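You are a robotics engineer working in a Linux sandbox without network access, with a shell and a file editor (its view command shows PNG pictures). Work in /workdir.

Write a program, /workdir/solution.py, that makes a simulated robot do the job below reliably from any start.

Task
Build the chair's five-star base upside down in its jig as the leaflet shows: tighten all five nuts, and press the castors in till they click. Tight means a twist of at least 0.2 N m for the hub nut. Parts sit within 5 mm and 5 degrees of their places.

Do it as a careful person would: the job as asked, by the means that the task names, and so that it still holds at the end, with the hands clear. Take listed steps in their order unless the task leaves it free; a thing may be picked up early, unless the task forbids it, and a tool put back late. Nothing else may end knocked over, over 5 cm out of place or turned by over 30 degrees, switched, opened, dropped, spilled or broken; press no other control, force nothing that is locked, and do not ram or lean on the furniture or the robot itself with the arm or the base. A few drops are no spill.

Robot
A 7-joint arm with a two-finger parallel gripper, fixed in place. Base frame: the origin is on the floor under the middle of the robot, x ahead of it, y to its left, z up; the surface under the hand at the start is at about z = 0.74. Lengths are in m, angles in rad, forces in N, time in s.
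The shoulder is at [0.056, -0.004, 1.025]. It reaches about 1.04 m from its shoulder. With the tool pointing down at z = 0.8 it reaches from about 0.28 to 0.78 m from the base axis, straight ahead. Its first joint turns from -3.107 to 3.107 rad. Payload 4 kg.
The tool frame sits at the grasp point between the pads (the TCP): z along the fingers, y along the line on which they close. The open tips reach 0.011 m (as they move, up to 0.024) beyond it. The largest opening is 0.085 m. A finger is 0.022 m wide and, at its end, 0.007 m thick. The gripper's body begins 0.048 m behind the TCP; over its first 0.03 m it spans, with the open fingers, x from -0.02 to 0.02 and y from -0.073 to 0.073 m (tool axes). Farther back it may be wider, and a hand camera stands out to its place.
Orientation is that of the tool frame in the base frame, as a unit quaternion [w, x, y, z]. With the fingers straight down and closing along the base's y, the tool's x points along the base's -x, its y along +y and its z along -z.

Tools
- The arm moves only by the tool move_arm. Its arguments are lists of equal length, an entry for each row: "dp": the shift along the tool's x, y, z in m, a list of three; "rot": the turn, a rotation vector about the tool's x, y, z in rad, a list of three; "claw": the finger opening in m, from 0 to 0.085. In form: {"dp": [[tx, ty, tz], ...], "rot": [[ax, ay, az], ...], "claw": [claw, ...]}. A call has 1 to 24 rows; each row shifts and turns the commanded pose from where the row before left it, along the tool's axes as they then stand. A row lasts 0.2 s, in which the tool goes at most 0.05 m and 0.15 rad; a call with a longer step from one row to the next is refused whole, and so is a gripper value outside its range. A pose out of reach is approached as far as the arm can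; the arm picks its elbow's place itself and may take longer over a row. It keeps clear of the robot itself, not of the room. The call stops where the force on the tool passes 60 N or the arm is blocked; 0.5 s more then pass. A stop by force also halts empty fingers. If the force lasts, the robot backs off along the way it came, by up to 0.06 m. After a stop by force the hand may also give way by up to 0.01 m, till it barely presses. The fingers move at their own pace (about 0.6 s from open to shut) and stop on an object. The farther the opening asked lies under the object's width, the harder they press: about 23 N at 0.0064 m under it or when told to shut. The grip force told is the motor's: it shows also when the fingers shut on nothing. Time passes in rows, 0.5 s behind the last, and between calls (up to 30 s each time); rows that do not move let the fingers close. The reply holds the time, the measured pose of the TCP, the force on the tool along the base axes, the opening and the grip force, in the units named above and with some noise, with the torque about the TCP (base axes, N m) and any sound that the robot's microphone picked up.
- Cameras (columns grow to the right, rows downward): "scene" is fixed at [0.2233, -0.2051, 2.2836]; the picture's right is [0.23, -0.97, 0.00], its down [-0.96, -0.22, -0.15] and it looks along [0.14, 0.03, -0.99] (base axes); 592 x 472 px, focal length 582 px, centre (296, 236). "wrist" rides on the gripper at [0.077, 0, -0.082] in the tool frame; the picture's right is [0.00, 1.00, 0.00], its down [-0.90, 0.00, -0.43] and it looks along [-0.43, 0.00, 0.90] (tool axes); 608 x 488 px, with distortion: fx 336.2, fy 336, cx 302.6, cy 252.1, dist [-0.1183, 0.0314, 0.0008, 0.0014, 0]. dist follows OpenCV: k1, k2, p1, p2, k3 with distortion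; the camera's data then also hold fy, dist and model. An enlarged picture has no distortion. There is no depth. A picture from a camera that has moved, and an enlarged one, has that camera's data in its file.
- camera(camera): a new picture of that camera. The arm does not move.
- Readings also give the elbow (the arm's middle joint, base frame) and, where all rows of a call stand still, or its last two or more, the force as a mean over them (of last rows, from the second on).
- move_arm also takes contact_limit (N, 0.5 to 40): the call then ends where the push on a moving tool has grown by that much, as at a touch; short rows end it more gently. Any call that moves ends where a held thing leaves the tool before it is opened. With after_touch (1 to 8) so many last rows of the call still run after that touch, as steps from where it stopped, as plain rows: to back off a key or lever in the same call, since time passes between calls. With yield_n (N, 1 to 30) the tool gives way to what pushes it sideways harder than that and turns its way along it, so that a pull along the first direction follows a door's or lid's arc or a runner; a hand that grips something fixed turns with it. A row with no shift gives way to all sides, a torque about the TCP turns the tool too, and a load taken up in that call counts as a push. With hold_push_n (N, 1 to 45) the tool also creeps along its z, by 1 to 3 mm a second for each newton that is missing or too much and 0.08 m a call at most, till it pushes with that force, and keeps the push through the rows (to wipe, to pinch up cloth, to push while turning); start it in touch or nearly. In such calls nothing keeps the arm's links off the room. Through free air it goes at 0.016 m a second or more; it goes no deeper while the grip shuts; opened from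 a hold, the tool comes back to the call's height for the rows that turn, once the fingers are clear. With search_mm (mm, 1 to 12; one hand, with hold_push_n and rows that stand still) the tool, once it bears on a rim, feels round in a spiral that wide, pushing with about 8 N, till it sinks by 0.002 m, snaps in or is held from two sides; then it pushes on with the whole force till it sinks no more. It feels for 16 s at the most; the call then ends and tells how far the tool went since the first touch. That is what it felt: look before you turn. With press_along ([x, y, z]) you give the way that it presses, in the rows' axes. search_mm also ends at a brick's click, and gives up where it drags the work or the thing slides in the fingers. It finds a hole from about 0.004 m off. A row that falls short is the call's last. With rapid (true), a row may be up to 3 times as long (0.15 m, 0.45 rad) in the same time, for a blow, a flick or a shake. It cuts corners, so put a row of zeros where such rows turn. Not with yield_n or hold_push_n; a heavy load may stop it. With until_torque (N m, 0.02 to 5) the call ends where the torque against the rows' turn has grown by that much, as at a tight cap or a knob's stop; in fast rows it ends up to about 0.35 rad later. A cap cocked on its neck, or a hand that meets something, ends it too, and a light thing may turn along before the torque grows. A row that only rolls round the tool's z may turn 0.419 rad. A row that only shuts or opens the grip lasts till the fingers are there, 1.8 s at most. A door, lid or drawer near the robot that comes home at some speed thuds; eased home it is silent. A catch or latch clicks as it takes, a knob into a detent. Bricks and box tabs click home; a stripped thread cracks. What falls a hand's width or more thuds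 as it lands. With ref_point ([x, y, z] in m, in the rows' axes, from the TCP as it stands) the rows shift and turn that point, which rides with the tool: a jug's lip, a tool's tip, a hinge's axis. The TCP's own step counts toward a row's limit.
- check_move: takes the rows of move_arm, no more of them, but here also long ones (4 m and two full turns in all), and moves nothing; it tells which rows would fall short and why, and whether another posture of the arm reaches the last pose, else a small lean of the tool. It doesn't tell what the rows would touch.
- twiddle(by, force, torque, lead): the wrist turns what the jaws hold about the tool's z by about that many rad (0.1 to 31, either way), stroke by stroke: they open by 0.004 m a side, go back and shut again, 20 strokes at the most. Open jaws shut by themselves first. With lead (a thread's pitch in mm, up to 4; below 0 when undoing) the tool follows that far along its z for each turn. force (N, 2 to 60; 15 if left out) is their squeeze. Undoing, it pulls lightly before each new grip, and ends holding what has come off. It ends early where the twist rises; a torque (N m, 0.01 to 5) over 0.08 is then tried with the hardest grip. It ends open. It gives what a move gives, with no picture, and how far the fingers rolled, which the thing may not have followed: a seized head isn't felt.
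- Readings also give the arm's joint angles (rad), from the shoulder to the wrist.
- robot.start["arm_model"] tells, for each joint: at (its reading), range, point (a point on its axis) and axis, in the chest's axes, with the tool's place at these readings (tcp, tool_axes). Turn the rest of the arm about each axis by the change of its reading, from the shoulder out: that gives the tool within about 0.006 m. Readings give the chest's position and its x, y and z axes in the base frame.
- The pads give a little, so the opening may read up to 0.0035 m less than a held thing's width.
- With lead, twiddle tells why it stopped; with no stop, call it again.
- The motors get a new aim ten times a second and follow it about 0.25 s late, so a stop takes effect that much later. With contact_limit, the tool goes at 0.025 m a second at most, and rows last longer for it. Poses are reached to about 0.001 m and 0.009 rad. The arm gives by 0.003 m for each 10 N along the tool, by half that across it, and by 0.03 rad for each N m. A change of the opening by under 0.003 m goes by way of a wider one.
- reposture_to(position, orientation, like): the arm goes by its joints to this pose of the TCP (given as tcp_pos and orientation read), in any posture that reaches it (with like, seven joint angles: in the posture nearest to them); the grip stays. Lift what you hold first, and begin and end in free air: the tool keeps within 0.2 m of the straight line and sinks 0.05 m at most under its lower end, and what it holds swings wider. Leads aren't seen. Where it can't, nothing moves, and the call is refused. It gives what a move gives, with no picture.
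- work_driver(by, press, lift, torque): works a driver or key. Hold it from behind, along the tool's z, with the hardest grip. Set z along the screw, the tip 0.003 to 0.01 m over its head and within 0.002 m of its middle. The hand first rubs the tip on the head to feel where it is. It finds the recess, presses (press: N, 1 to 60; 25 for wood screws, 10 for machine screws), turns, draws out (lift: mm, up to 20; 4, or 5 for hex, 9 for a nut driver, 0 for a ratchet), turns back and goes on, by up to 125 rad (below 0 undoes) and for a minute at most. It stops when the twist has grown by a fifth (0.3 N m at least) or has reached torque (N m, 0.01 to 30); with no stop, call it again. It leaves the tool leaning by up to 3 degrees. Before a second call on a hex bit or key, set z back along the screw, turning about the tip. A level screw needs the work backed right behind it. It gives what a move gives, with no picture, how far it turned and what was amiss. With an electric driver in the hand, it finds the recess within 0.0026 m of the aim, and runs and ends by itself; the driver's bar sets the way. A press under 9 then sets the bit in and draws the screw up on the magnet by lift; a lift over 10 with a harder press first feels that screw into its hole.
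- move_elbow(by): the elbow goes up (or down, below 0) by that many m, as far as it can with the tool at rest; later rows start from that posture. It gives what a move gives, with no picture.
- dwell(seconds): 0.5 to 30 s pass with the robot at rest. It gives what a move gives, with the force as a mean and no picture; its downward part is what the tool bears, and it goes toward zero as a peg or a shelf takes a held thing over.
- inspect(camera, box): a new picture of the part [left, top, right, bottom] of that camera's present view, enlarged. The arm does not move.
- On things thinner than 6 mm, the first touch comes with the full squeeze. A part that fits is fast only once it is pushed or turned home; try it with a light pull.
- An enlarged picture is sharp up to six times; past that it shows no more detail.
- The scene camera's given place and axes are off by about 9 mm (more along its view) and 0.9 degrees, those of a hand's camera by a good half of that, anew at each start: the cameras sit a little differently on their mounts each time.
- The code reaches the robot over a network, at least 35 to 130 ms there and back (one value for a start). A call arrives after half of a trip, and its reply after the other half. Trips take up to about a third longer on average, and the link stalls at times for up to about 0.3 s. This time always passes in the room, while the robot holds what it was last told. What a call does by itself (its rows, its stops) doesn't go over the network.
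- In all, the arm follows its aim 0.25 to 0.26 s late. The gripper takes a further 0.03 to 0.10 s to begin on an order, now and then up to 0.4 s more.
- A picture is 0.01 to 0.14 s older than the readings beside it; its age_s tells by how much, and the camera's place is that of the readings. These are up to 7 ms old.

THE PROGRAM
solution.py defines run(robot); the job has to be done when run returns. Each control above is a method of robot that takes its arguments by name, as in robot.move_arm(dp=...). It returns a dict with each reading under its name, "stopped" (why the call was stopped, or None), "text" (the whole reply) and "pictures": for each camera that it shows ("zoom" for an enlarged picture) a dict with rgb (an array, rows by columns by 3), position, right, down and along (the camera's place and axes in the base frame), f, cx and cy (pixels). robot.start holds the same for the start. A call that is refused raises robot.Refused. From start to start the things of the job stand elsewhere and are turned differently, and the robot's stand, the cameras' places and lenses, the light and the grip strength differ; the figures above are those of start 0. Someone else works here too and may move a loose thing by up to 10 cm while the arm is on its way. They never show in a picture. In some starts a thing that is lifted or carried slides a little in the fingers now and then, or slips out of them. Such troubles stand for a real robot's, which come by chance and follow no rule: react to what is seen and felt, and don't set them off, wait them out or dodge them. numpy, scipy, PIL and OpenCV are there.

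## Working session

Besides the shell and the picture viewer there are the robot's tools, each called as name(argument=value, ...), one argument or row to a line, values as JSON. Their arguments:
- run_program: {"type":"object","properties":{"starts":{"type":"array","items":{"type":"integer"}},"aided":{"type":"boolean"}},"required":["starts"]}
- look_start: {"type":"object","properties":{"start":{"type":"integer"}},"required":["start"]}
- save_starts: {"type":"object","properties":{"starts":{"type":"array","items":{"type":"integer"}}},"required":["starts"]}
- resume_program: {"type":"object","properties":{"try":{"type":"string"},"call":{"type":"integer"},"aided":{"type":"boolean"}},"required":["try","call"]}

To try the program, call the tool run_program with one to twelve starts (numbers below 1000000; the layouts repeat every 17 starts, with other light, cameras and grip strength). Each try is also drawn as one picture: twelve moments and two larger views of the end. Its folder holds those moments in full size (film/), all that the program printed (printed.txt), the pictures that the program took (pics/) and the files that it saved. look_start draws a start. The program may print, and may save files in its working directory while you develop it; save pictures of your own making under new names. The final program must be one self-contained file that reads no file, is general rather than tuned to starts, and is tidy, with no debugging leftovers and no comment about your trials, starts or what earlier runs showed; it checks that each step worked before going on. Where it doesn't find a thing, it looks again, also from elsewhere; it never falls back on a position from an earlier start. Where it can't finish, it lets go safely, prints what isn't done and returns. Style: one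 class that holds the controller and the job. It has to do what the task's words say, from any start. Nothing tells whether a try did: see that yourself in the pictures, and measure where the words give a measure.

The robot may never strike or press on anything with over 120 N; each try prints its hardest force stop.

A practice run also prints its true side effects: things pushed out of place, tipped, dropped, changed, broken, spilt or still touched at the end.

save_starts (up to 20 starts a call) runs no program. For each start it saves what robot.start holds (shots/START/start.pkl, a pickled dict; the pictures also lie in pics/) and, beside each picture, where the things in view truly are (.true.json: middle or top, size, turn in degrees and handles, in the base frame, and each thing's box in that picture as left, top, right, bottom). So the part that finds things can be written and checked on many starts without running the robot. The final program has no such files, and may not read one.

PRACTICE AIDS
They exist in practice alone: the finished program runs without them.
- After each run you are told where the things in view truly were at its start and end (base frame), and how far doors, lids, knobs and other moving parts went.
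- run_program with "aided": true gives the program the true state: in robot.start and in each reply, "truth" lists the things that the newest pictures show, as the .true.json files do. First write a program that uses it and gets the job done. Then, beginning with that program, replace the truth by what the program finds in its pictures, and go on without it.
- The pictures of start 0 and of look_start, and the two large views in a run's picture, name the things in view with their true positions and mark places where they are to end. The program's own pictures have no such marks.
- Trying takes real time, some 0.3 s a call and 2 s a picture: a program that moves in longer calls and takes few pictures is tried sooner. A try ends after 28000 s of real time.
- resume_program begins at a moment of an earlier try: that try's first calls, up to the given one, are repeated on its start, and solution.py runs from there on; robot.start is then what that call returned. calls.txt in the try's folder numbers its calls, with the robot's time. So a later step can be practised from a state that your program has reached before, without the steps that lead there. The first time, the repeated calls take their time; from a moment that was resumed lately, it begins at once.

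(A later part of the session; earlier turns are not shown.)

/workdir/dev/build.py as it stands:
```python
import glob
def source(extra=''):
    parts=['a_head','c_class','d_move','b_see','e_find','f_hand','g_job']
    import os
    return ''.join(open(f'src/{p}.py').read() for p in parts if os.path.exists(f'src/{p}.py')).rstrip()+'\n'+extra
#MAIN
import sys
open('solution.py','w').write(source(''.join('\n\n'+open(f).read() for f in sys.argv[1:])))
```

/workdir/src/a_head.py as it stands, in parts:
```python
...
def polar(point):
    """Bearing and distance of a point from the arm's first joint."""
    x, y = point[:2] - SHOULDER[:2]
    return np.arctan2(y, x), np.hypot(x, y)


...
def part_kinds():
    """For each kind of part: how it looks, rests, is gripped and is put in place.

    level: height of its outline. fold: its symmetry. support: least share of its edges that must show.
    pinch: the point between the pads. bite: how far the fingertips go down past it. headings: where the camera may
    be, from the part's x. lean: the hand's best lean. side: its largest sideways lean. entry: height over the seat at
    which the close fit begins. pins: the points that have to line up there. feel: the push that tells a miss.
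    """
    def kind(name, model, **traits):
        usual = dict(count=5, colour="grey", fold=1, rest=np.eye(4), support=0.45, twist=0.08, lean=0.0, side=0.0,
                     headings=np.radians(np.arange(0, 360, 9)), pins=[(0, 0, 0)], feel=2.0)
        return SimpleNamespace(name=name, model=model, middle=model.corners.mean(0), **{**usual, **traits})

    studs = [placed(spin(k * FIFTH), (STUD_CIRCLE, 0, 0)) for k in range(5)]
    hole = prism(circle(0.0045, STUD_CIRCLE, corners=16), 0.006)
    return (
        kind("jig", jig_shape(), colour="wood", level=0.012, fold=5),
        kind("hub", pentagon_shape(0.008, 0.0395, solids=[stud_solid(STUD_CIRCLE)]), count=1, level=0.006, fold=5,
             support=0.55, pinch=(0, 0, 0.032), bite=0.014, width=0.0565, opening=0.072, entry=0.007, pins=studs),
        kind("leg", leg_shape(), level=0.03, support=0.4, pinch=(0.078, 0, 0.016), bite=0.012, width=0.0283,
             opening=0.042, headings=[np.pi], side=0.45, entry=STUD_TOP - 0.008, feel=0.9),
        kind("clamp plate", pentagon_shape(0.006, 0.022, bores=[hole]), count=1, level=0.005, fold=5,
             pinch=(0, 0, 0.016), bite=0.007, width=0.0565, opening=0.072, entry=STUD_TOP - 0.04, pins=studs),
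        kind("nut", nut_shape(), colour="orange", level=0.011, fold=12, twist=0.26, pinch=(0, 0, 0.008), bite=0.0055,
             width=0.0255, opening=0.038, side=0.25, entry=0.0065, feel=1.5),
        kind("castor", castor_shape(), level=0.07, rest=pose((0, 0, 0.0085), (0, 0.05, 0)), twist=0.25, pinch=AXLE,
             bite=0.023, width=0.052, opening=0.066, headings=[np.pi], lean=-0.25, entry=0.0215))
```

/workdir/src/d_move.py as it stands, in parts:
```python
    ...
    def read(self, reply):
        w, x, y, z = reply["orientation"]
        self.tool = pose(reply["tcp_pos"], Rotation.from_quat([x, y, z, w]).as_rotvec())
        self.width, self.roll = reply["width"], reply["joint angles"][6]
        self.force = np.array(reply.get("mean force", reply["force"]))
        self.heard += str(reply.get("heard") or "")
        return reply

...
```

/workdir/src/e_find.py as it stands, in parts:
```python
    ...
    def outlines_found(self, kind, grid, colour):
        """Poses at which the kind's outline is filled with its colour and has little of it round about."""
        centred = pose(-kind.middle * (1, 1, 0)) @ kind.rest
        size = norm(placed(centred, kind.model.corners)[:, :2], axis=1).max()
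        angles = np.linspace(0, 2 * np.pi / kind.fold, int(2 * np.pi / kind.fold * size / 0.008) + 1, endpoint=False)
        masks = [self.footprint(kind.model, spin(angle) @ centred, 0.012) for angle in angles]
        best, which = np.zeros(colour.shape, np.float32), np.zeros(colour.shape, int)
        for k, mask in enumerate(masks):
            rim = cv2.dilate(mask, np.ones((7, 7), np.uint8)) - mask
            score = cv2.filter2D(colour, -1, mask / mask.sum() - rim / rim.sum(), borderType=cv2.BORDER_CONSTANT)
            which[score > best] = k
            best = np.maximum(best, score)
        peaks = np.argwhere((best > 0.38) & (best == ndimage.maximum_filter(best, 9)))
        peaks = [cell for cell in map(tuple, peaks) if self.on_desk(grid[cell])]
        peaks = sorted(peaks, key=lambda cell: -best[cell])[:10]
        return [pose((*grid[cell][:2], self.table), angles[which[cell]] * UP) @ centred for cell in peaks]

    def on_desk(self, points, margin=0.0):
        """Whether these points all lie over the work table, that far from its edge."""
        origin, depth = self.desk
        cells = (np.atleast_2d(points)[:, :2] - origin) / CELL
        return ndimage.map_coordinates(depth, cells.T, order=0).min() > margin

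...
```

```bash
        self.straight(self.holding(raised(seat, 0.002)), step=0.004, contact_limit=5)
        self.nudge(self.holding(raised(seat, -0.0003)), still=3)
        self.note("low", kind, self.tool @ self.held.grip, seat, self.force[2])

    def click(self, seat):
        """Presses the held castor down in small steps until it snaps in."""
        self.heard = ""
        self.straight(self.holding(raised(seat, 0.006)), step=0.003, contact_limit=12)
        for _ in range(12):
            self.note("click", self.castor, self.tool @ self.held.grip, seat, self.force[2])
            if "snap" in self.heard or "click" in self.heard:
                return True
            if self.force[2] > 17:
                break
            self.follow([raised(self.tool, -0.0012)], still=2)
        return False

    def tighten(self, place):
        """Runs a nut down its stud and tightens it. Tells whether the twist rose as asked."""
        seat = self.seat(self.nut, place)[0]
        rolled, height = 0.0, self.nut.pinch[2] - self.nut.bite + fingertip(self.nut.width)
        for _ in range(6):
            sunk = min(THREAD, rolled / (2 * np.pi) * PITCH_MM / 1000)
            tool = hand_pose(raised(seat, height - sunk)[:3, 3], polar(seat[:3, 3])[0])
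            self.straight(tool, step=0.01)
            self.settle(tool, [(0, 0, 0)])
            reply = self.read(self.robot.twiddle(by=16, lead=PITCH_MM, torque=0.27))
            self.claw = self.width
            rolled += reply["fingers rolled"]
            self.note("twiddle", self.nut, self.tool, seat, (rolled, reply["stopped"]))
            if "torque" in (reply["stopped"] or ""):
                return True
        return False

    def review(self, thing):
        """Looks at a mounted part from two sides. Tells whether it sits in its place."""
        kind = thing.kind
        seat, base = self.seat(kind, thing.place)
        if kind is self.nut:
            seat = raised(seat, -THREAD)
        centre = placed(seat, kind.middle)
        size = norm(kind.model.corners - kind.middle, axis=1).max()
        heading = yaw(self.tool)
        turn = -0.9 * np.sign(wrap(heading - polar(centre)[0]) or 1.0)
        views = [self.look_at(point, 0.17 + size, towards)
                 for point, towards in ((centre, heading), ((centre + seat[:3, 3]) / 2, heading + turn))]
        self.refresh(base, views)
        frame, support = self.measure(kind.model, seat, views, (0.004, 0.004, 0.005, 0.06, 0.06, kind.twist),
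                                      pose(centre), self.others(thing))
        self.note("review", kind, frame, seat, support)
        thing.frame = frame
        error = placed(frame, kind.middle) - centre
        if support < 0.7 * kind.support or norm(error[:2]) > 0.0035 or abs(error[2]) > 0.002 or tilt(frame) > 0.05:
            return False
        thing.frame = pose((*frame[:2, 3], seat[2, 3]), yaw(frame) * UP)
        return True

    def mount(self, kind, place):
        turn = self.fetch(kind, self.seat(kind, place)[0])
        seat = self.insert(place, turn)
        done = True
        if kind is self.castor:
            done = self.click(seat)
        else:
            self.lower(seat)
        thing = SimpleNamespace(kind=kind, frame=seat, place=place)
        self.built.append(thing)
        if kind is self.nut:
            self.held = None
            self.set_claw(kind.opening)
            done = self.tighten(place)
        self.let_go(kind.opening)
        if not (self.review(thing) and done):
            self.built.pop()
            self.near = seat[:3, 3]
            raise RuntimeError(f"the {kind.name} is not home")

    def recover(self, kind):
        """Frees the hand after a failed step and looks at what lies about now."""
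        if self.held:
            self.put_down()
        else:
            self.let_go(kind.opening)
        self.set_claw(OPEN)
        self.take_stock(self.kinds, self.survey())

    def work(self):
        self.take_stock(self.kinds, self.find_jig())
        jig = self.mounted(self.jig)
        arms = sorted(range(5), key=lambda k: -polar(placed(jig.frame @ spin(k * FIFTH), (0.27, 0, 0)))[1])
        steps = [(self.hub, 0), *((self.leg, k) for k in arms), (self.plate, 0),
                 *((self.nut, k) for k in (0, 2, 4, 1, 3)), *((self.castor, k) for k in arms)]
        for kind, place in steps:
            for attempt in range(4):
                try:
                    if attempt:
                        self.recover(kind)
                    self.mount(kind, place)
                    break
                except RuntimeError as trouble:
                    print(f"{kind.name} {place + 1}: {trouble}")
            else:
                print("giving up")
                return
        self.travel(raised(self.tool, 0.1))

E
python3 - <<'E'
p='/workdir/src/a_head.py';s=open(p).read()
s=s.replace("PITCH_MM = 1.25\n","PITCH_MM, THREAD = 1.25, 0.0066            # a nut's pitch, and how far it is screwed down\n")
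open(p,'w').write(s)
E
cat > dev/r2.py <<'E'
def _note(self,tag,kind,a,b,val):
    d=inv(b)@a if tag!='grip' else a@inv(b)
    if tag=='grip':
        t=(placed(a,kind.pins[0] if kind.fold==1 else (0,0,0))-placed(b,kind.pins[0] if kind.fold==1 else (0,0,0)))
    else: t=a[:3,3]-b[:3,3]
    print(f"{self.robot.t:7.1f} #{self.robot.n} {tag:7s} {kind.name:6s} d {np.round(t*1000,1)} r {np.round(rotation(d),3)} {np.round(val,2) if not isinstance(val,tuple) else val} w {self.width:.4f}")
    self.log.append(dict(tag=tag,kind=kind.name,a=a,b=b,pic=len(self.pics)-1))
ChairBase.note=_note
class _Count:
    def __init__(s,r): s.r=r;s.n=0;s.t=0;s.Refused=r.Refused;s.start=r.start
    def __getattr__(s,k):
        f=getattr(s.r,k)
        def g(**kw):
            s.n+=1;r=f(**kw);s.t=r.get('t',s.t)
            if r.get('heard') or (r.get('stopped') and k!='twiddle'): print(f"{s.t:7.1f} #{s.n}   {k}: heard {r.get('heard')} stopped {r.get('stopped')} F {r.get('force')}")
            return r
        return g
def _setup(robot):
    np.set_printoptions(precision=4,suppress=True,linewidth=200)
    b=ChairBase(_Count(robot));b.log=[];b.pics=[];pic=b.picture
    def picture():
        v=pic();b.pics.append((b.tool,b.width,b.robot.n));return v
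    b.picture=picture
    stock=b.take_stock
    def take_stock(kinds,views):
        stock(kinds,views)
        for k in kinds: print('   ',k.name,[(*placed(t.frame,k.middle)[:2].round(3).tolist(),round(float(yaw(t.frame)),2),round(float(t.support),2)) for t in b.loose if t.kind is k])
    b.take_stock=take_stock
    return b
def _save(b):
    import pickle
    pickle.dump(dict(log=[p[:2] for p in b.pics],calls=[p[2] for p in b.pics],notes=b.log,cal=b.correction,jig=b.built[0].frame if b.built else None,tint=b.table_tint,cam=b.camera_in_tool,desk=b.desk),open('state.pkl','wb'))
def run(robot):
    b=_setup(robot)
    try: b.work()
    finally: _save(b)
E
python3 - <<'E'
p='/workdir/dev/off.py';s=open(p).read()
s=s.replace('''b.hub,b.leg,b.plate,b.nut,b.castor=b.kinds=part_kinds();b.jig=SimpleNamespace(name="jig", model=jig_shape(), colour="wood", level=0.012, fold=5, rest=np.eye(4))''','''b.jig,*b.kinds=part_kinds();b.hub,b.leg,b.plate,b.nut,b.castor=b.kinds;b.desk=st.get('desk');b.note=lambda *a:None''').replace("frame=st['jig'])]","frame=st['jig'],place=0)]")
open(p,'w').write(s)
E
cat > dev/t4.py <<'E'
exec(open('dev/off.py').read())
for run in('016_start0','016_start2'):
    b,V,st=replay(run);views=V[:5]
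    grid, colour, _ = b.chart(views, "table", 0.0)
    patches = ndimage.label(ndimage.binary_opening(colour > 0.3, iterations=2))[0]
    desk = np.pad(patches == np.argmax(np.bincount(patches.ravel())[1:]) + 1, 30)
    desk = ndimage.binary_fill_holes(ndimage.binary_closing(desk, iterations=25))
    b.desk = grid[0, 0, :2] - 30 * CELL, ndimage.distance_transform_edt(desk) * CELL
    cv2.imwrite(f'dev/v{run[-1]}.png',(desk*120+np.pad(colour,30)*120).astype(np.uint8)[::-1,::-1])
    for k in b.kinds:
        t=time.time();d=b.spot(k,views);print(k.name,round(time.time()-t,1),np.round(d,3).tolist(),[(*placed(t.frame,k.middle)[:2].round(3).tolist(),round(float(yaw(t.frame)),2),round(float(t.support),2)) for t in b.loose if t.kind is k])
    for k in b.kinds:
        for place in range(k.count):
            seat=b.seat(k,place)[0]
            for th in [t for t in b.loose if t.kind is k] if place==0 or k is b.castor else []:
                t=time.time();p=b.plan(th,[seat @ spin(2 * np.pi * j / k.fold) for j in range(k.fold)])
                print(k.name,place,th.frame[:2,3],round(time.time()-t,1),p and (show(p.tool@pose(turn=(np.pi,0,0))),show(p.seat@inv(p.grip)@pose(turn=(np.pi,0,0)))))
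            b.built.append(SimpleNamespace(kind=k,frame=seat,place=place))
cv2.imwrite('dev/v.png',mont([cv2.imread(f'dev/v{i}.png') for i in (0,2)],2,1))
E
python3 dev/t4.py
```

```text
hub 2.2 [[0.478, -0.608, 0.773], [0.478, -0.605, 0.773], [0.481, -0.611, 0.773], [0.481, -0.608, 0.773], [0.481, -0.605, 0.773], [0.484, -0.608, 0.773]] [(0.723, -0.476, 0.05, 0.88)]
leg 5.7 [[0.535, -0.794, 0.76], [0.427, -0.794, 0.76], [0.469, 0.172, 0.76], [0.523, 0.175, 0.76]] [(0.457, 0.295, 1.61, 0.67), (0.523, 0.296, 1.63, 0.66), (0.597, 0.275, 1.6, 0.66), (0.398, 0.238, 1.51, 0.6), (0.737, 0.19, 2.05, 0.58)]
clamp plate 2.2 [] [(0.481, -0.607, 0.6, 0.73)]
nut 1.7 [] [(0.282, -0.037, 0.05, 0.77), (0.4, 0.026, 0.06, 0.75), (0.431, 0.089, -0.02, 0.73), (0.291, 0.077, 0.04, 0.68), (0.346, 0.09, -0.0, 0.68)]
castor 6.5 [[0.334, -0.698, 0.8], [1.026, 0.305, 0.8]] [(0.328, -0.523, 0.09, 0.76), (0.328, -0.366, -0.09, 0.76), (0.329, -0.606, -0.09, 0.74), (0.328, -0.445, 0.0, 0.66)]
hub 0 [ 0.7234 -0.4761] 0.3 (array([ 0.7215, -0.4737,  0.7808, -0.2726, -0.2196, -0.8927]), array([ 0.5727, -0.1488,  0.7928, -0.1068, -0.3333, -0.3101]))
leg 0 [0.4608 0.1925] 0.2 (array([ 0.4581,  0.2705,  0.7682, -0.    ,  0.    , -1.5355]), array([ 0.6918, -0.0646,  0.7882,  0.    ,  0.    , -2.5092]))
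leg 0 [0.5289 0.1941] 0.1 (array([ 0.5242,  0.2719,  0.7682, -0.    ,  0.    , -1.5104]), array([ 0.6918, -0.0646,  0.7882,  0.    ,  0.    , -2.5092]))
leg 0 [0.6002 0.1724] 0.1 (array([ 0.5981,  0.2503,  0.7682, -0.    ,  0.    , -1.5444]), array([ 0.6918, -0.0646,  0.7882,  0.    ,  0.    , -2.5092]))
leg 0 [0.3923 0.136 ] 0.1 (array([ 0.3967,  0.2139,  0.7682,  0.    ,  0.    , -1.6269]), array([ 0.6918, -0.0646,  0.7882,  0.    ,  0.    , -2.5092]))
leg 0 [0.7844 0.0996] 0.1 (array([ 0.7485,  0.1688,  0.7682, -0.    ,  0.    , -1.0914]), array([ 0.6918, -0.0646,  0.7882,  0.    ,  0.    , -2.5092]))
clamp plate 0 [ 0.4812 -0.6074] 0.2 (array([ 0.4808, -0.606 ,  0.7703, -0.0961, -0.0277, -1.2897]), array([ 0.5743, -0.1497,  0.8223,  0.0004, -0.1   ,  0.004 ]))
nut 0 [ 0.2817 -0.0365] 1.7 (array([ 0.283 , -0.0381,  0.7688,  0.0781,  0.0625,  0.6751]), array([ 0.6289, -0.1107,  0.8335, -0.    ,  0.    , -0.3101]))
nut 0 [0.4003 0.0261] 3.2 (array([ 0.4003,  0.0261,  0.7669, -0.    , -0.    ,  0.2205]), array([ 0.6289, -0.1107,  0.8315, -0.    ,  0.    , -0.2578]))
nut 0 [0.4311 0.0891] 3.7 (array([ 0.4311,  0.0891,  0.7669, -0.    , -0.    ,  0.2962]), array([ 0.6289, -0.1107,  0.8315, -0.    ,  0.    , -0.1007]))
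nut 0 [0.2912 0.0772] 3.1 (array([0.2918, 0.0764, 0.7679, 0.0391, 0.0311, 0.6724]), array([ 0.6289, -0.1107,  0.8325, -0.    ,  0.    , -0.3101]))
nut 0 [0.3459 0.0896] 1.6 (array([ 0.3459,  0.0896,  0.7669, -0.    , -0.    ,  0.3118]), array([ 0.6289, -0.1107,  0.8315, -0.    ,  0.    , -0.1007]))
castor 0 [ 0.312  -0.5249] 0.1 (array([ 0.3339, -0.5229,  0.8112,  0.0317, -0.3486, -3.0509]), array([ 0.8087,  0.021 ,  0.8402,  0.2364, -0.3227, -2.5092]))
castor 0 [ 0.3112 -0.3649] 0.2 (array([ 0.3331, -0.3668,  0.8113, -0.0359, -0.3984,  3.0518]), array([ 0.8086,  0.021 ,  0.8403,  0.266 , -0.363 , -2.5092]))
castor 0 [ 0.3124 -0.6049] 0.1 (array([ 0.3346, -0.6068,  0.8101, -0.013 , -0.1494,  3.0547]), array([ 0.8089,  0.0212,  0.8391,  0.1182, -0.1613, -2.5092]))
castor 0 [ 0.3114 -0.4447] 0.2 None
castor 1 [ 0.312  -0.5249] 0.2 (array([ 0.3339, -0.5229,  0.8112,  0.0317, -0.3486, -3.0509]), array([ 0.4853,  0.1246,  0.8402,  0.3799,  0.1251, -1.2526]))
castor 1 [ 0.3112 -0.3649] 0.3 (array([ 0.3331, -0.3668,  0.8113, -0.0359, -0.3984,  3.0518]), array([ 0.4853,  0.1246,  0.8403,  0.4274,  0.1408, -1.2526]))
castor 1 [ 0.3124 -0.6049] 0.1 (array([ 0.3346, -0.6068,  0.8101, -0.013 , -0.1494,  3.0547]), array([ 0.4852,  0.1249,  0.8391,  0.19  ,  0.0626, -1.2526]))
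castor 1 [ 0.3114 -0.4447] 0.4 None
castor 2 [ 0.312  -0.5249] 0.2 (array([ 0.3339, -0.5229,  0.8112,  0.0317, -0.3486, -3.0509]), array([ 0.2868, -0.1509,  0.8402, -0.0016,  0.4   ,  0.004 ]))
castor 2 [ 0.3112 -0.3649] 0.5 (array([ 0.3331, -0.3668,  0.8113, -0.0359, -0.3984,  3.0518]), array([ 0.2869, -0.1509,  0.8403, -0.0018,  0.45  ,  0.004 ]))
castor 2 [ 0.3124 -0.6049] 0.2 (array([ 0.3346, -0.6068,  0.8101, -0.013 , -0.1494,  3.0547]), array([ 0.2865, -0.1509,  0.8391, -0.0008,  0.2   ,  0.004 ]))
castor 2 [ 0.3114 -0.4447] 0.7 None
castor 3 [ 0.312  -0.5249] 0.4 (array([ 0.3339, -0.5229,  0.8112,  0.0317, -0.3486, -3.0509]), array([ 0.4875, -0.4248,  0.8402, -0.3809,  0.1221,  1.2607]))
castor 3 [ 0.3112 -0.3649] 0.5 (array([ 0.3331, -0.3668,  0.8113, -0.0359, -0.3984,  3.0518]), array([ 0.4875, -0.4247,  0.8403, -0.4285,  0.1373,  1.2607]))
castor 3 [ 0.3124 -0.6049] 0.1 (array([ 0.3346, -0.6068,  0.8101, -0.013 , -0.1494,  3.0547]), array([ 0.4874, -0.4251,  0.8391, -0.1905,  0.061 ,  1.2607]))
castor 3 [ 0.3114 -0.4447] 0.9 None
castor 4 [ 0.312  -0.5249] 0.2 (array([ 0.3339, -0.5229,  0.8112,  0.0317, -0.3486, -3.0509]), array([ 0.81  , -0.3186,  0.8402, -0.2338, -0.3246,  2.5173]))
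castor 4 [ 0.3112 -0.3649] 0.2 (array([ 0.3331, -0.3668,  0.8113, -0.0359, -0.3984,  3.0518]), array([ 0.81  , -0.3185,  0.8403, -0.263 , -0.3651,  2.5173]))
castor 4 [ 0.3124 -0.6049] 0.1 (array([ 0.3343, -0.6068,  0.8112, -0.0304, -0.3487,  3.0547]), array([ 0.81  , -0.3186,  0.8402, -0.2338, -0.3246,  2.5173]))
castor 4 [ 0.3114 -0.4447] 0.1 None
hub 1.1 [[0.493, -0.383, 0.773]] [(0.73, -0.334, 0.23, 0.82)]
leg 6.3 [[0.736, 0.364, 0.76], [0.751, 0.277, 0.76], [0.841, 0.226, 0.76], [0.847, 0.028, 0.76]] [(0.734, 0.39, 1.7, 0.68), (0.606, 0.396, 1.46, 0.67), (0.511, 0.525, 1.54, 0.66), (0.425, 0.508, 1.58, 0.61), (0.37, 0.531, 1.53, 0.55)]
clamp plate 0.8 [] [(0.493, -0.384, 0.47, 0.66)]
nut 1.2 [] [(0.311, 0.136, 0.03, 0.86), (0.409, 0.114, 0.06, 0.81), (0.301, 0.288, 0.05, 0.79), (0.308, 0.412, 0.05, 0.74), (0.341, 0.351, 0.01, 0.69)]
castor 10.0 [[1.024, -0.191, 0.8], [1.024, -0.251, 0.8], [0.506, 0.269, 0.8], [0.48, -0.219, 0.8], [0.756, -0.09, 0.8]] [(0.328, -0.166, -0.09, 0.7), (0.328, -0.406, -0.09, 0.68), (0.327, -0.244, -0.0, 0.67), (0.328, -0.485, -0.0, 0.67), (0.327, -0.323, 0.08, 0.63)]
hub 0 [ 0.7302 -0.3344] 0.2 (array([ 0.7291, -0.3341,  0.7798, -0.0364, -0.1455, -0.2448]), array([ 0.5742,  0.0502,  0.7918,  0.0234, -0.1482,  0.1568]))
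leg 0 [0.7472 0.2886] 0.1 (array([ 0.7346,  0.3656,  0.7718,  0.0226, -0.1786, -1.4447]), array([ 0.6918,  0.135 ,  0.792 ,  0.    ,  0.    , -2.5136]))
leg 0 [0.5946 0.2946] 0.1 (array([ 0.6034,  0.3721,  0.7684,  0.    ,  0.    , -1.6839]), array([ 0.6918,  0.135 ,  0.7884,  0.    ,  0.    , -2.5136]))
leg 0 [0.5081 0.4228] 0.1 (array([ 0.5102,  0.5008,  0.7684,  0.    ,  0.    , -1.5982]), array([ 0.6918,  0.135 ,  0.7884,  0.    ,  0.    , -2.5136]))
leg 0 [0.4253 0.4056] 0.1 (array([ 0.4248,  0.4836,  0.7684, -0.    ,  0.    , -1.564 ]), array([ 0.6918,  0.135 ,  0.7884,  0.    ,  0.    , -2.5136]))
leg 0 [0.3656 0.429 ] 0.1 (array([ 0.3689,  0.5069,  0.7684,  0.    ,  0.    , -1.6134]), array([ 0.6918,  0.135 ,  0.7884,  0.    ,  0.    , -2.5136]))
clamp plate 0 [ 0.4929 -0.3837] 0.5 (array([ 0.4929, -0.3837,  0.7694, -0.    ,  0.    , -0.9483]), array([ 0.5753,  0.0504,  0.8214, -0.    , -0.    ,  0.4709]))
nut 0 [0.3105 0.1364] 2.4 (array([ 0.3105,  0.1364,  0.767 , -0.    , -0.    ,  0.5058]), array([ 0.6287,  0.0892,  0.8316, -0.    , -0.    ,  0.0521]))
nut 0 [0.4087 0.1142] 3.1 (array([ 0.4087,  0.1142,  0.767 , -0.    , -0.    ,  0.2163]), array([ 0.6287,  0.0892,  0.8316, -0.    , -0.    ,  0.2615]))
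nut 0 [0.3009 0.2875] 3.8 (array([ 0.3009,  0.2875,  0.767 , -0.    , -0.    ,  0.9938]), array([ 0.6287,  0.0892,  0.8316, -0.    ,  0.    , -0.0003]))
nut 0 [0.3076 0.412 ] 3.5 (array([ 0.3076,  0.412 ,  0.767 , -0.    , -0.    ,  1.1482]), array([ 0.6287,  0.0892,  0.8316, -0.    , -0.    ,  0.1568]))
nut 0 [0.3409 0.3511] 3.5 (array([ 0.3409,  0.3511,  0.767 , -0.    , -0.    ,  0.9523]), array([ 0.6287,  0.0892,  0.8316, -0.    ,  0.    , -0.0003]))
castor 0 [ 0.3116 -0.1646] 0.1 None
castor 0 [ 0.3114 -0.4049] 0.2 (array([ 0.3332, -0.4068,  0.8114, -0.0357, -0.3984,  3.0523]), array([ 0.8089,  0.2201,  0.8404,  0.2644, -0.3641, -2.5136]))
castor 0 [ 0.3108 -0.2441] 0.3 None
castor 0 [ 0.3114 -0.4846] 0.2 None
castor 0 [ 0.311  -0.3244] 0.2 (array([ 0.3329, -0.3226,  0.8113,  0.029 , -0.3488, -3.0587]), array([ 0.809 ,  0.2201,  0.8403,  0.235 , -0.3237, -2.5136]))
castor 1 [ 0.3116 -0.1646] 0.7 None
castor 1 [ 0.3114 -0.4049] 0.3 (array([ 0.3332, -0.4068,  0.8114, -0.0357, -0.3984,  3.0523]), array([ 0.4861,  0.3251,  0.8404,  0.428 ,  0.1389, -1.2569]))
castor 1 [ 0.3108 -0.2441] 1.1 None
castor 1 [ 0.3114 -0.4846] 0.5 None
castor 1 [ 0.311  -0.3244] 0.5 (array([ 0.3329, -0.3226,  0.8113,  0.029 , -0.3488, -3.0587]), array([ 0.4861,  0.3252,  0.8403,  0.3805,  0.1235, -1.2569]))
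castor 2 [ 0.3116 -0.1646] 0.4 None
castor 2 [ 0.3114 -0.4049] 0.1 (array([ 0.3332, -0.4068,  0.8114, -0.0357, -0.3984,  3.0523]), array([ 0.2865,  0.0505,  0.8404,  0.0001,  0.45  , -0.0003]))
castor 2 [ 0.3108 -0.2441] 0.3 None
castor 2 [ 0.3114 -0.4846] 0.2 None
castor 2 [ 0.311  -0.3244] 0.2 (array([ 0.3329, -0.3226,  0.8113,  0.029 , -0.3488, -3.0587]), array([ 0.2864,  0.0505,  0.8403,  0.0001,  0.4   , -0.0003]))
castor 3 [ 0.3116 -0.1646] 0.4 None
castor 3 [ 0.3114 -0.4049] 0.2 (array([ 0.3332, -0.4068,  0.8114, -0.0357, -0.3984,  3.0523]), array([ 0.4859, -0.2242,  0.8404, -0.4279,  0.1392,  1.2563]))
castor 3 [ 0.3108 -0.2441] 0.4 None
castor 3 [ 0.3114 -0.4846] 0.2 None
castor 3 [ 0.311  -0.3244] 0.2 (array([ 0.3329, -0.3226,  0.8113,  0.029 , -0.3488, -3.0587]), array([ 0.4859, -0.2243,  0.8403, -0.3804,  0.1237,  1.2563]))
castor 4 [ 0.3116 -0.1646] 0.2 None
castor 4 [ 0.3114 -0.4049] 0.2 (array([ 0.3332, -0.4068,  0.8114, -0.0357, -0.3984,  3.0523]), array([ 0.8088, -0.1194,  0.8404, -0.2646, -0.364 ,  2.513 ]))
castor 4 [ 0.3108 -0.2441] 0.5 None
castor 4 [ 0.3114 -0.4846] 0.2 None
castor 4 [ 0.311  -0.3244] 0.3 (array([ 0.3329, -0.3226,  0.8113,  0.029 , -0.3488, -3.0587]), array([ 0.8089, -0.1194,  0.8403, -0.2352, -0.3235,  2.513 ]))
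```

View /workdir/dev/v.png

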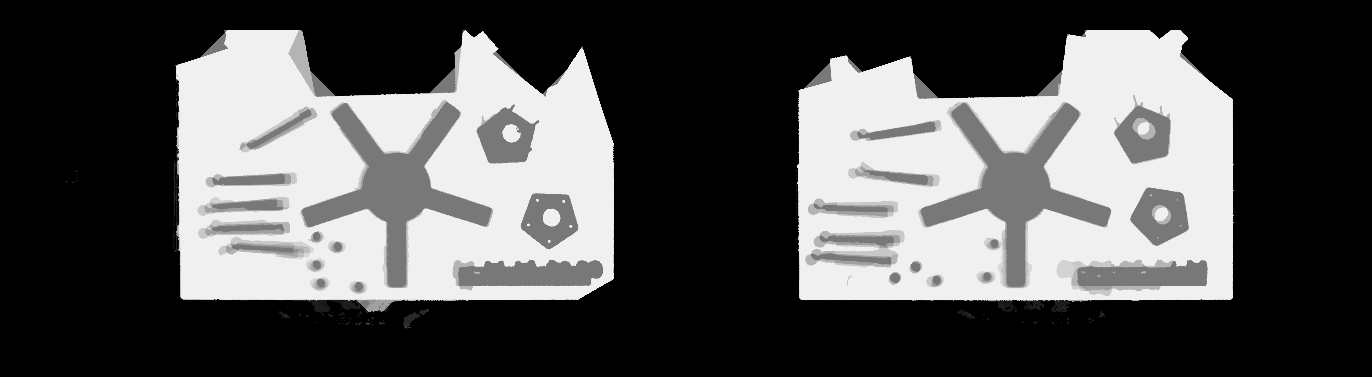

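```bash
cd /workdir; python3 - <<'E'
p='src/a_head.py';s=open(p).read()
s=s.replace("bite=0.023","bite=0.016")
open(p,'w').write(s)
p='src/e_find.py';s=open(p).read()
s=s.replace('''        peaks = np.argwhere((best > 0.38) & (best == ndimage.maximum_filter(best, 9)))
''','''        best += self.chance.uniform(0, 1e-4, best.shape)
        peaks = np.argwhere((best > 0.38) & (best == ndimage.maximum_filter(best, 11)))
''')
s=s.replace("if self.on_desk(grid[cell])]","if self.on_desk(grid[cell]) and polar(grid[cell])[1] < 0.96]")
open(p,'w').write(s)
E
python3 dev/t4.py | grep -v "^nut 0\|^leg 0\|castor [1-4] \["; python3 dev/build.py dev/r2.py
```

```text
hub 1.2 [[0.481, -0.608, 0.773]] [(0.723, -0.476, 0.05, 0.88)]
leg 6.8 [[0.535, -0.794, 0.76], [0.427, -0.794, 0.76], [0.469, 0.172, 0.76], [0.523, 0.175, 0.76]] [(0.457, 0.295, 1.61, 0.67), (0.597, 0.275, 1.6, 0.66), (0.523, 0.296, 1.63, 0.66), (0.398, 0.238, 1.51, 0.6), (0.737, 0.19, 2.05, 0.58)]
clamp plate 0.7 [] [(0.481, -0.607, 0.6, 0.73)]
castor 6.0 [[0.334, -0.698, 0.8], [0.502, -0.56, 0.8], [0.529, -0.773, 0.8], [0.413, -0.588, 0.8]] [(0.328, -0.523, 0.09, 0.76), (0.329, -0.606, -0.09, 0.74), (0.328, -0.366, -0.09, 0.74), (0.328, -0.445, 0.0, 0.66)]
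hub 0 [ 0.7234 -0.4761] 0.2 (array([ 0.7215, -0.4737,  0.7808, -0.2726, -0.2195, -0.8927]), array([ 0.5727, -0.1488,  0.7928, -0.1068, -0.3333, -0.3101]))
clamp plate 0 [ 0.4812 -0.6074] 0.2 (array([ 0.4808, -0.606 ,  0.7703, -0.0961, -0.0277, -1.2898]), array([ 0.5743, -0.1497,  0.8223,  0.0004, -0.1   ,  0.004 ]))
castor 0 [ 0.312  -0.5249] 0.2 (array([ 0.3331, -0.523 ,  0.8171,  0.0136, -0.1494, -3.051 ]), array([ 0.8078,  0.0203,  0.846 ,  0.1182, -0.1613, -2.5092]))
castor 0 [ 0.3124 -0.6049] 0.1 (array([ 0.3335, -0.6067,  0.8171, -0.013 , -0.1494,  3.0551]), array([ 0.8078,  0.0203,  0.846 ,  0.1182, -0.1613, -2.5092]))
castor 0 [ 0.3112 -0.3649] 0.2 (array([ 0.3323, -0.3668,  0.8171, -0.0133, -0.1494,  3.0526]), array([ 0.8078,  0.0203,  0.846 ,  0.1182, -0.1613, -2.5092]))
castor 0 [ 0.3114 -0.4448] 0.2 (array([ 0.3326, -0.4447,  0.8171,  0.0004, -0.15  , -3.1388]), array([ 0.8078,  0.0203,  0.846 ,  0.1182, -0.1613, -2.5092]))
hub 1.2 [[0.493, -0.383, 0.773]] [(0.73, -0.334, 0.23, 0.82)]
leg 8.6 [[0.751, 0.277, 0.76], [0.841, 0.226, 0.76], [0.847, 0.028, 0.76]] [(0.734, 0.39, 1.7, 0.68), (0.606, 0.396, 1.46, 0.67), (0.511, 0.525, 1.54, 0.66), (0.425, 0.508, 1.58, 0.61), (0.37, 0.531, 1.53, 0.54)]
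clamp plate 1.6 [] [(0.493, -0.384, 0.47, 0.66)]
nut 1.0 [] [(0.311, 0.136, 0.04, 0.86), (0.409, 0.114, 0.04, 0.83), (0.301, 0.288, 0.06, 0.79), (0.308, 0.412, 0.03, 0.73), (0.341, 0.351, 0.02, 0.68)]
castor 8.1 [[0.506, 0.269, 0.8], [0.48, -0.219, 0.8], [0.756, -0.09, 0.8], [0.451, -0.437, 0.8], [0.447, -0.36, 0.8]] [(0.328, -0.166, -0.09, 0.7), (0.328, -0.406, -0.09, 0.68), (0.328, -0.485, -0.0, 0.66), (0.327, -0.244, 0.01, 0.65), (0.327, -0.323, 0.08, 0.64)]
hub 0 [ 0.7302 -0.3344] 0.1 (array([ 0.7291, -0.3341,  0.7798, -0.0364, -0.1455, -0.2448]), array([ 0.5742,  0.0502,  0.7918,  0.0234, -0.1482,  0.1568]))
clamp plate 0 [ 0.4929 -0.3837] 0.2 (array([ 0.4929, -0.3837,  0.7694, -0.    ,  0.    , -0.9484]), array([ 0.5753,  0.0504,  0.8214, -0.    , -0.    ,  0.4709]))
castor 0 [ 0.3116 -0.1646] 0.0 (array([ 0.3319, -0.1665,  0.8178, -0.0227, -0.249 ,  3.0505]), array([ 0.8074,  0.219 ,  0.8468,  0.1763, -0.2428, -2.5136]))
castor 0 [ 0.3114 -0.4049] 0.0 (array([ 0.3317, -0.4067,  0.8178, -0.0224, -0.249 ,  3.052 ]), array([ 0.8074,  0.219 ,  0.8468,  0.1763, -0.2428, -2.5136]))
castor 0 [ 0.3114 -0.4846] 0.0 (array([ 0.3318, -0.4846,  0.8178, -0.    , -0.25  ,  3.1415]), array([ 0.8074,  0.219 ,  0.8468,  0.1763, -0.2428, -2.5136]))
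castor 0 [ 0.3109 -0.2446] 0.1 (array([ 0.3313, -0.2444,  0.8178,  0.003 , -0.25  , -3.1296]), array([ 0.8074,  0.219 ,  0.8468,  0.1763, -0.2428, -2.5136]))
castor 0 [ 0.311  -0.3244] 0.0 (array([ 0.3313, -0.3227,  0.8178,  0.0207, -0.2491, -3.0588]), array([ 0.8074,  0.219 ,  0.8468,  0.1763, -0.2428, -2.5136]))
```

run_program(
  starts=[0],
)

```text
start 0: the program ran to its end; ended at 1089 s after 703 calls; force stops 0; side effects: star nut1 is still touched; picture: runs/017_start0/film.png
truly, at the start (base frame, m): base hub middle [0.717, -0.482, 0.769], turned -51.0 degrees; clamp plate middle [0.473, -0.608, 0.751], turned -92.0 degrees; chair leg middle [0.397, 0.238, 0.759], turned 87.0 degrees; chair leg middle [0.457, 0.294, 0.759], turned 92.0 degrees; chair leg middle [0.522, 0.296, 0.759], turned 93.0 degrees; chair leg middle [0.597, 0.274, 0.759], turned 92.0 degrees; chair leg middle [0.738, 0.19, 0.759], turned 117.0 degrees; hub nut middle [0.282, -0.036, 0.747], turned -74.0 degrees; twin castor middle [0.33, -0.367, 0.791], turned -5.0 degrees; hub nut middle [0.431, 0.09, 0.747], turned -83.0 degrees; twin castor middle [0.33, -0.445, 0.791], turned 0.0 degrees; hub nut middle [0.292, 0.078, 0.747], turned -107.0 degrees; twin castor middle [0.33, -0.523, 0.791], turned 5.0 degrees; hub nut middle [0.401, 0.026, 0.747], turned -83.0 degrees; twin castor middle [0.33, -0.607, 0.791], turned -5.0 degrees; hub nut middle [0.346, 0.09, 0.747], turned -101.0 degrees
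truly, at the end (base frame, m): base hub middle [0.572, -0.157, 0.781], turned -18.0 degrees; clamp plate middle [0.572, -0.156, 0.803], turned -18.0 degrees; chair leg middle [0.406, -0.15, 0.779], turned -180.0 degrees; chair leg middle [0.522, 0.01, 0.779], turned 108.0 degrees; chair leg middle [0.521, -0.31, 0.779], turned -108.0 degrees; chair leg middle [0.71, -0.05, 0.779], turned 36.0 degrees; chair leg middle [0.711, -0.248, 0.779], turned -36.0 degrees; hub nut middle [0.282, -0.036, 0.747], turned -74.0 degrees; twin castor middle [0.33, -0.367, 0.791], turned -5.0 degrees; hub nut middle [0.631, -0.109, 0.838], turned -98.0 degrees; twin castor middle [0.33, -0.445, 0.791], turned 0.0 degrees; hub nut middle [0.292, 0.078, 0.747], turned -107.0 degrees; twin castor middle [0.33, -0.523, 0.791], turned 5.0 degrees; twin castor middle [0.33, -0.607, 0.791], turned -5.0 degrees; hub nut middle [0.346, 0.09, 0.747], turned -101.0 degrees; twin castor middle [0.33, -0.685, 0.791], turned 0.0 degrees
[-0.007 -0.009  0.   ] 0.07 w 0.0259
 1022.4 #656 lead    nut    d [-0.1 -0.6  3.8] r [0.001 0.002 0.   ] 0.16 w 0.0259
 1024.2 #657 lead    nut    d [ 0.2 -0.5  3.4] r [ 0.001  0.    -0.   ] 3.24 w 0.0259
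 1025.5 #659 grip    nut    d [-0.3 -0.1 -0.1] r [-0.    -0.    -0.002] 0.7599999904632568 w 0.0259
 1025.5 #659 base    hub    d [-0.  0.  0.] r [ 0.  0. -0.] 0.5199999809265137 w 0.0259
 1034.0 #665 lead    nut    d [ 0.1 -0.2  7.2] r [ 0.001  0.001 -0.   ] 0.26 w 0.0259
 1035.8 #666 lead    nut    d [0.  0.7 5.1] r [ 0.001  0.001 -0.   ] 0.38 w 0.0259
 1037.6 #667 lead    nut    d [ 0.3 -0.2  5.1] r [ 0.001  0.001 -0.   ] 0.27 w 0.0259
 1039.5 #668 lead    nut    d [ 0.4 -0.2  3.6] r [ 0.001  0.001 -0.   ] 1.58 w 0.0259
 1040.7 #670 grip    nut    d [0.4 0.2 0.1] r [-0.    -0.001 -0.005] 0.6899999976158142 w 0.0259
 1040.7 #670 base    hub    d [-0.1  0.1  0. ] r [ 0.  0. -0.] 0.5600000023841858 w 0.0259
 1050.5 #678 lead    nut    d [0.1 0.1 6.9] r [0.001 0.002 0.   ] 0.04 w 0.0259
 1052.4 #679 lead    nut    d [-0.  -0.2  5.4] r [0.001 0.002 0.   ] 0.08 w 0.0259
 1054.2 #680 lead    nut    d [ 0.4 -0.4  3.8] r [-0.007 -0.007  0.   ] 0.03 w 0.0259
 1056.1 #681 lead    nut    d [ 0.2 -0.3  3.8] r [ 0. -0. -0.] 0.1 w 0.0259
 1058.0 #682 lead    nut    d [ 0.5 -0.3  3.4] r [ 0. -0. -0.] 2.86 w 0.0259
 1059.2 #684 grip    nut    d [-0.8 -0.1 -0.2] r [-0.    -0.001  0.002] 0.7699999809265137 w 0.0259
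 1059.2 #684 base    hub    d [-0.3 -0.1  0. ] r [0. 0. 0.] 0.5799999833106995 w 0.0259
 1065.7 #688 lead    nut    d [-0.8  0.1  7.4] r [-0.     0.001 -0.   ] -0.06 w 0.0259
 1067.6 #689 lead    nut    d [-0.6 -1.   5.2] r [-0.     0.001 -0.   ] 0.25 w 0.0259
 1069.4 #690 lead    nut    d [ 0.7 -0.5  4.2] r [ 0.003 -0.008 -0.   ] 0.29 w 0.0259
 1071.3 #691 lead    nut    d [-0.1  0.5  3.9] r [0.    0.003 0.   ] 0.22 w 0.0259
 1073.1 #692 lead    nut    d [0.5 0.2 3.7] r [ 0.002  0.003 -0.   ] 3.27 w 0.0259
 1074.5 #694 grip    nut    d [ 0.3 -0.2  0.1] r [-0.    -0.     0.004] 0.75 w 0.0259
 1074.5 #694 base    hub    d [0.3 0.1 0. ] r [0.    0.    0.002] 0.5600000023841858 w 0.0259
 1081.7 #699 lead    nut    d [-0.1 -0.1  7.6] r [0.    0.005 0.   ] -0.07 w 0.0259
 1083.6 #700 lead    nut    d [ 0.  -0.4  5. ] r [ 0.003 -0.003 -0.   ] -0.04 w 0.0259
 1085.4 #701 lead    nut    d [-0.1 -0.3  5. ] r [ 0.003 -0.003 -0.   ] 0.07 w 0.0259
 1087.3 #702 lead    nut    d [-0.4  0.2  3.8] r [-0.006  0.004  0.   ] 1.78 w 0.0259
nut 1: the nut did not go in
giving up
```

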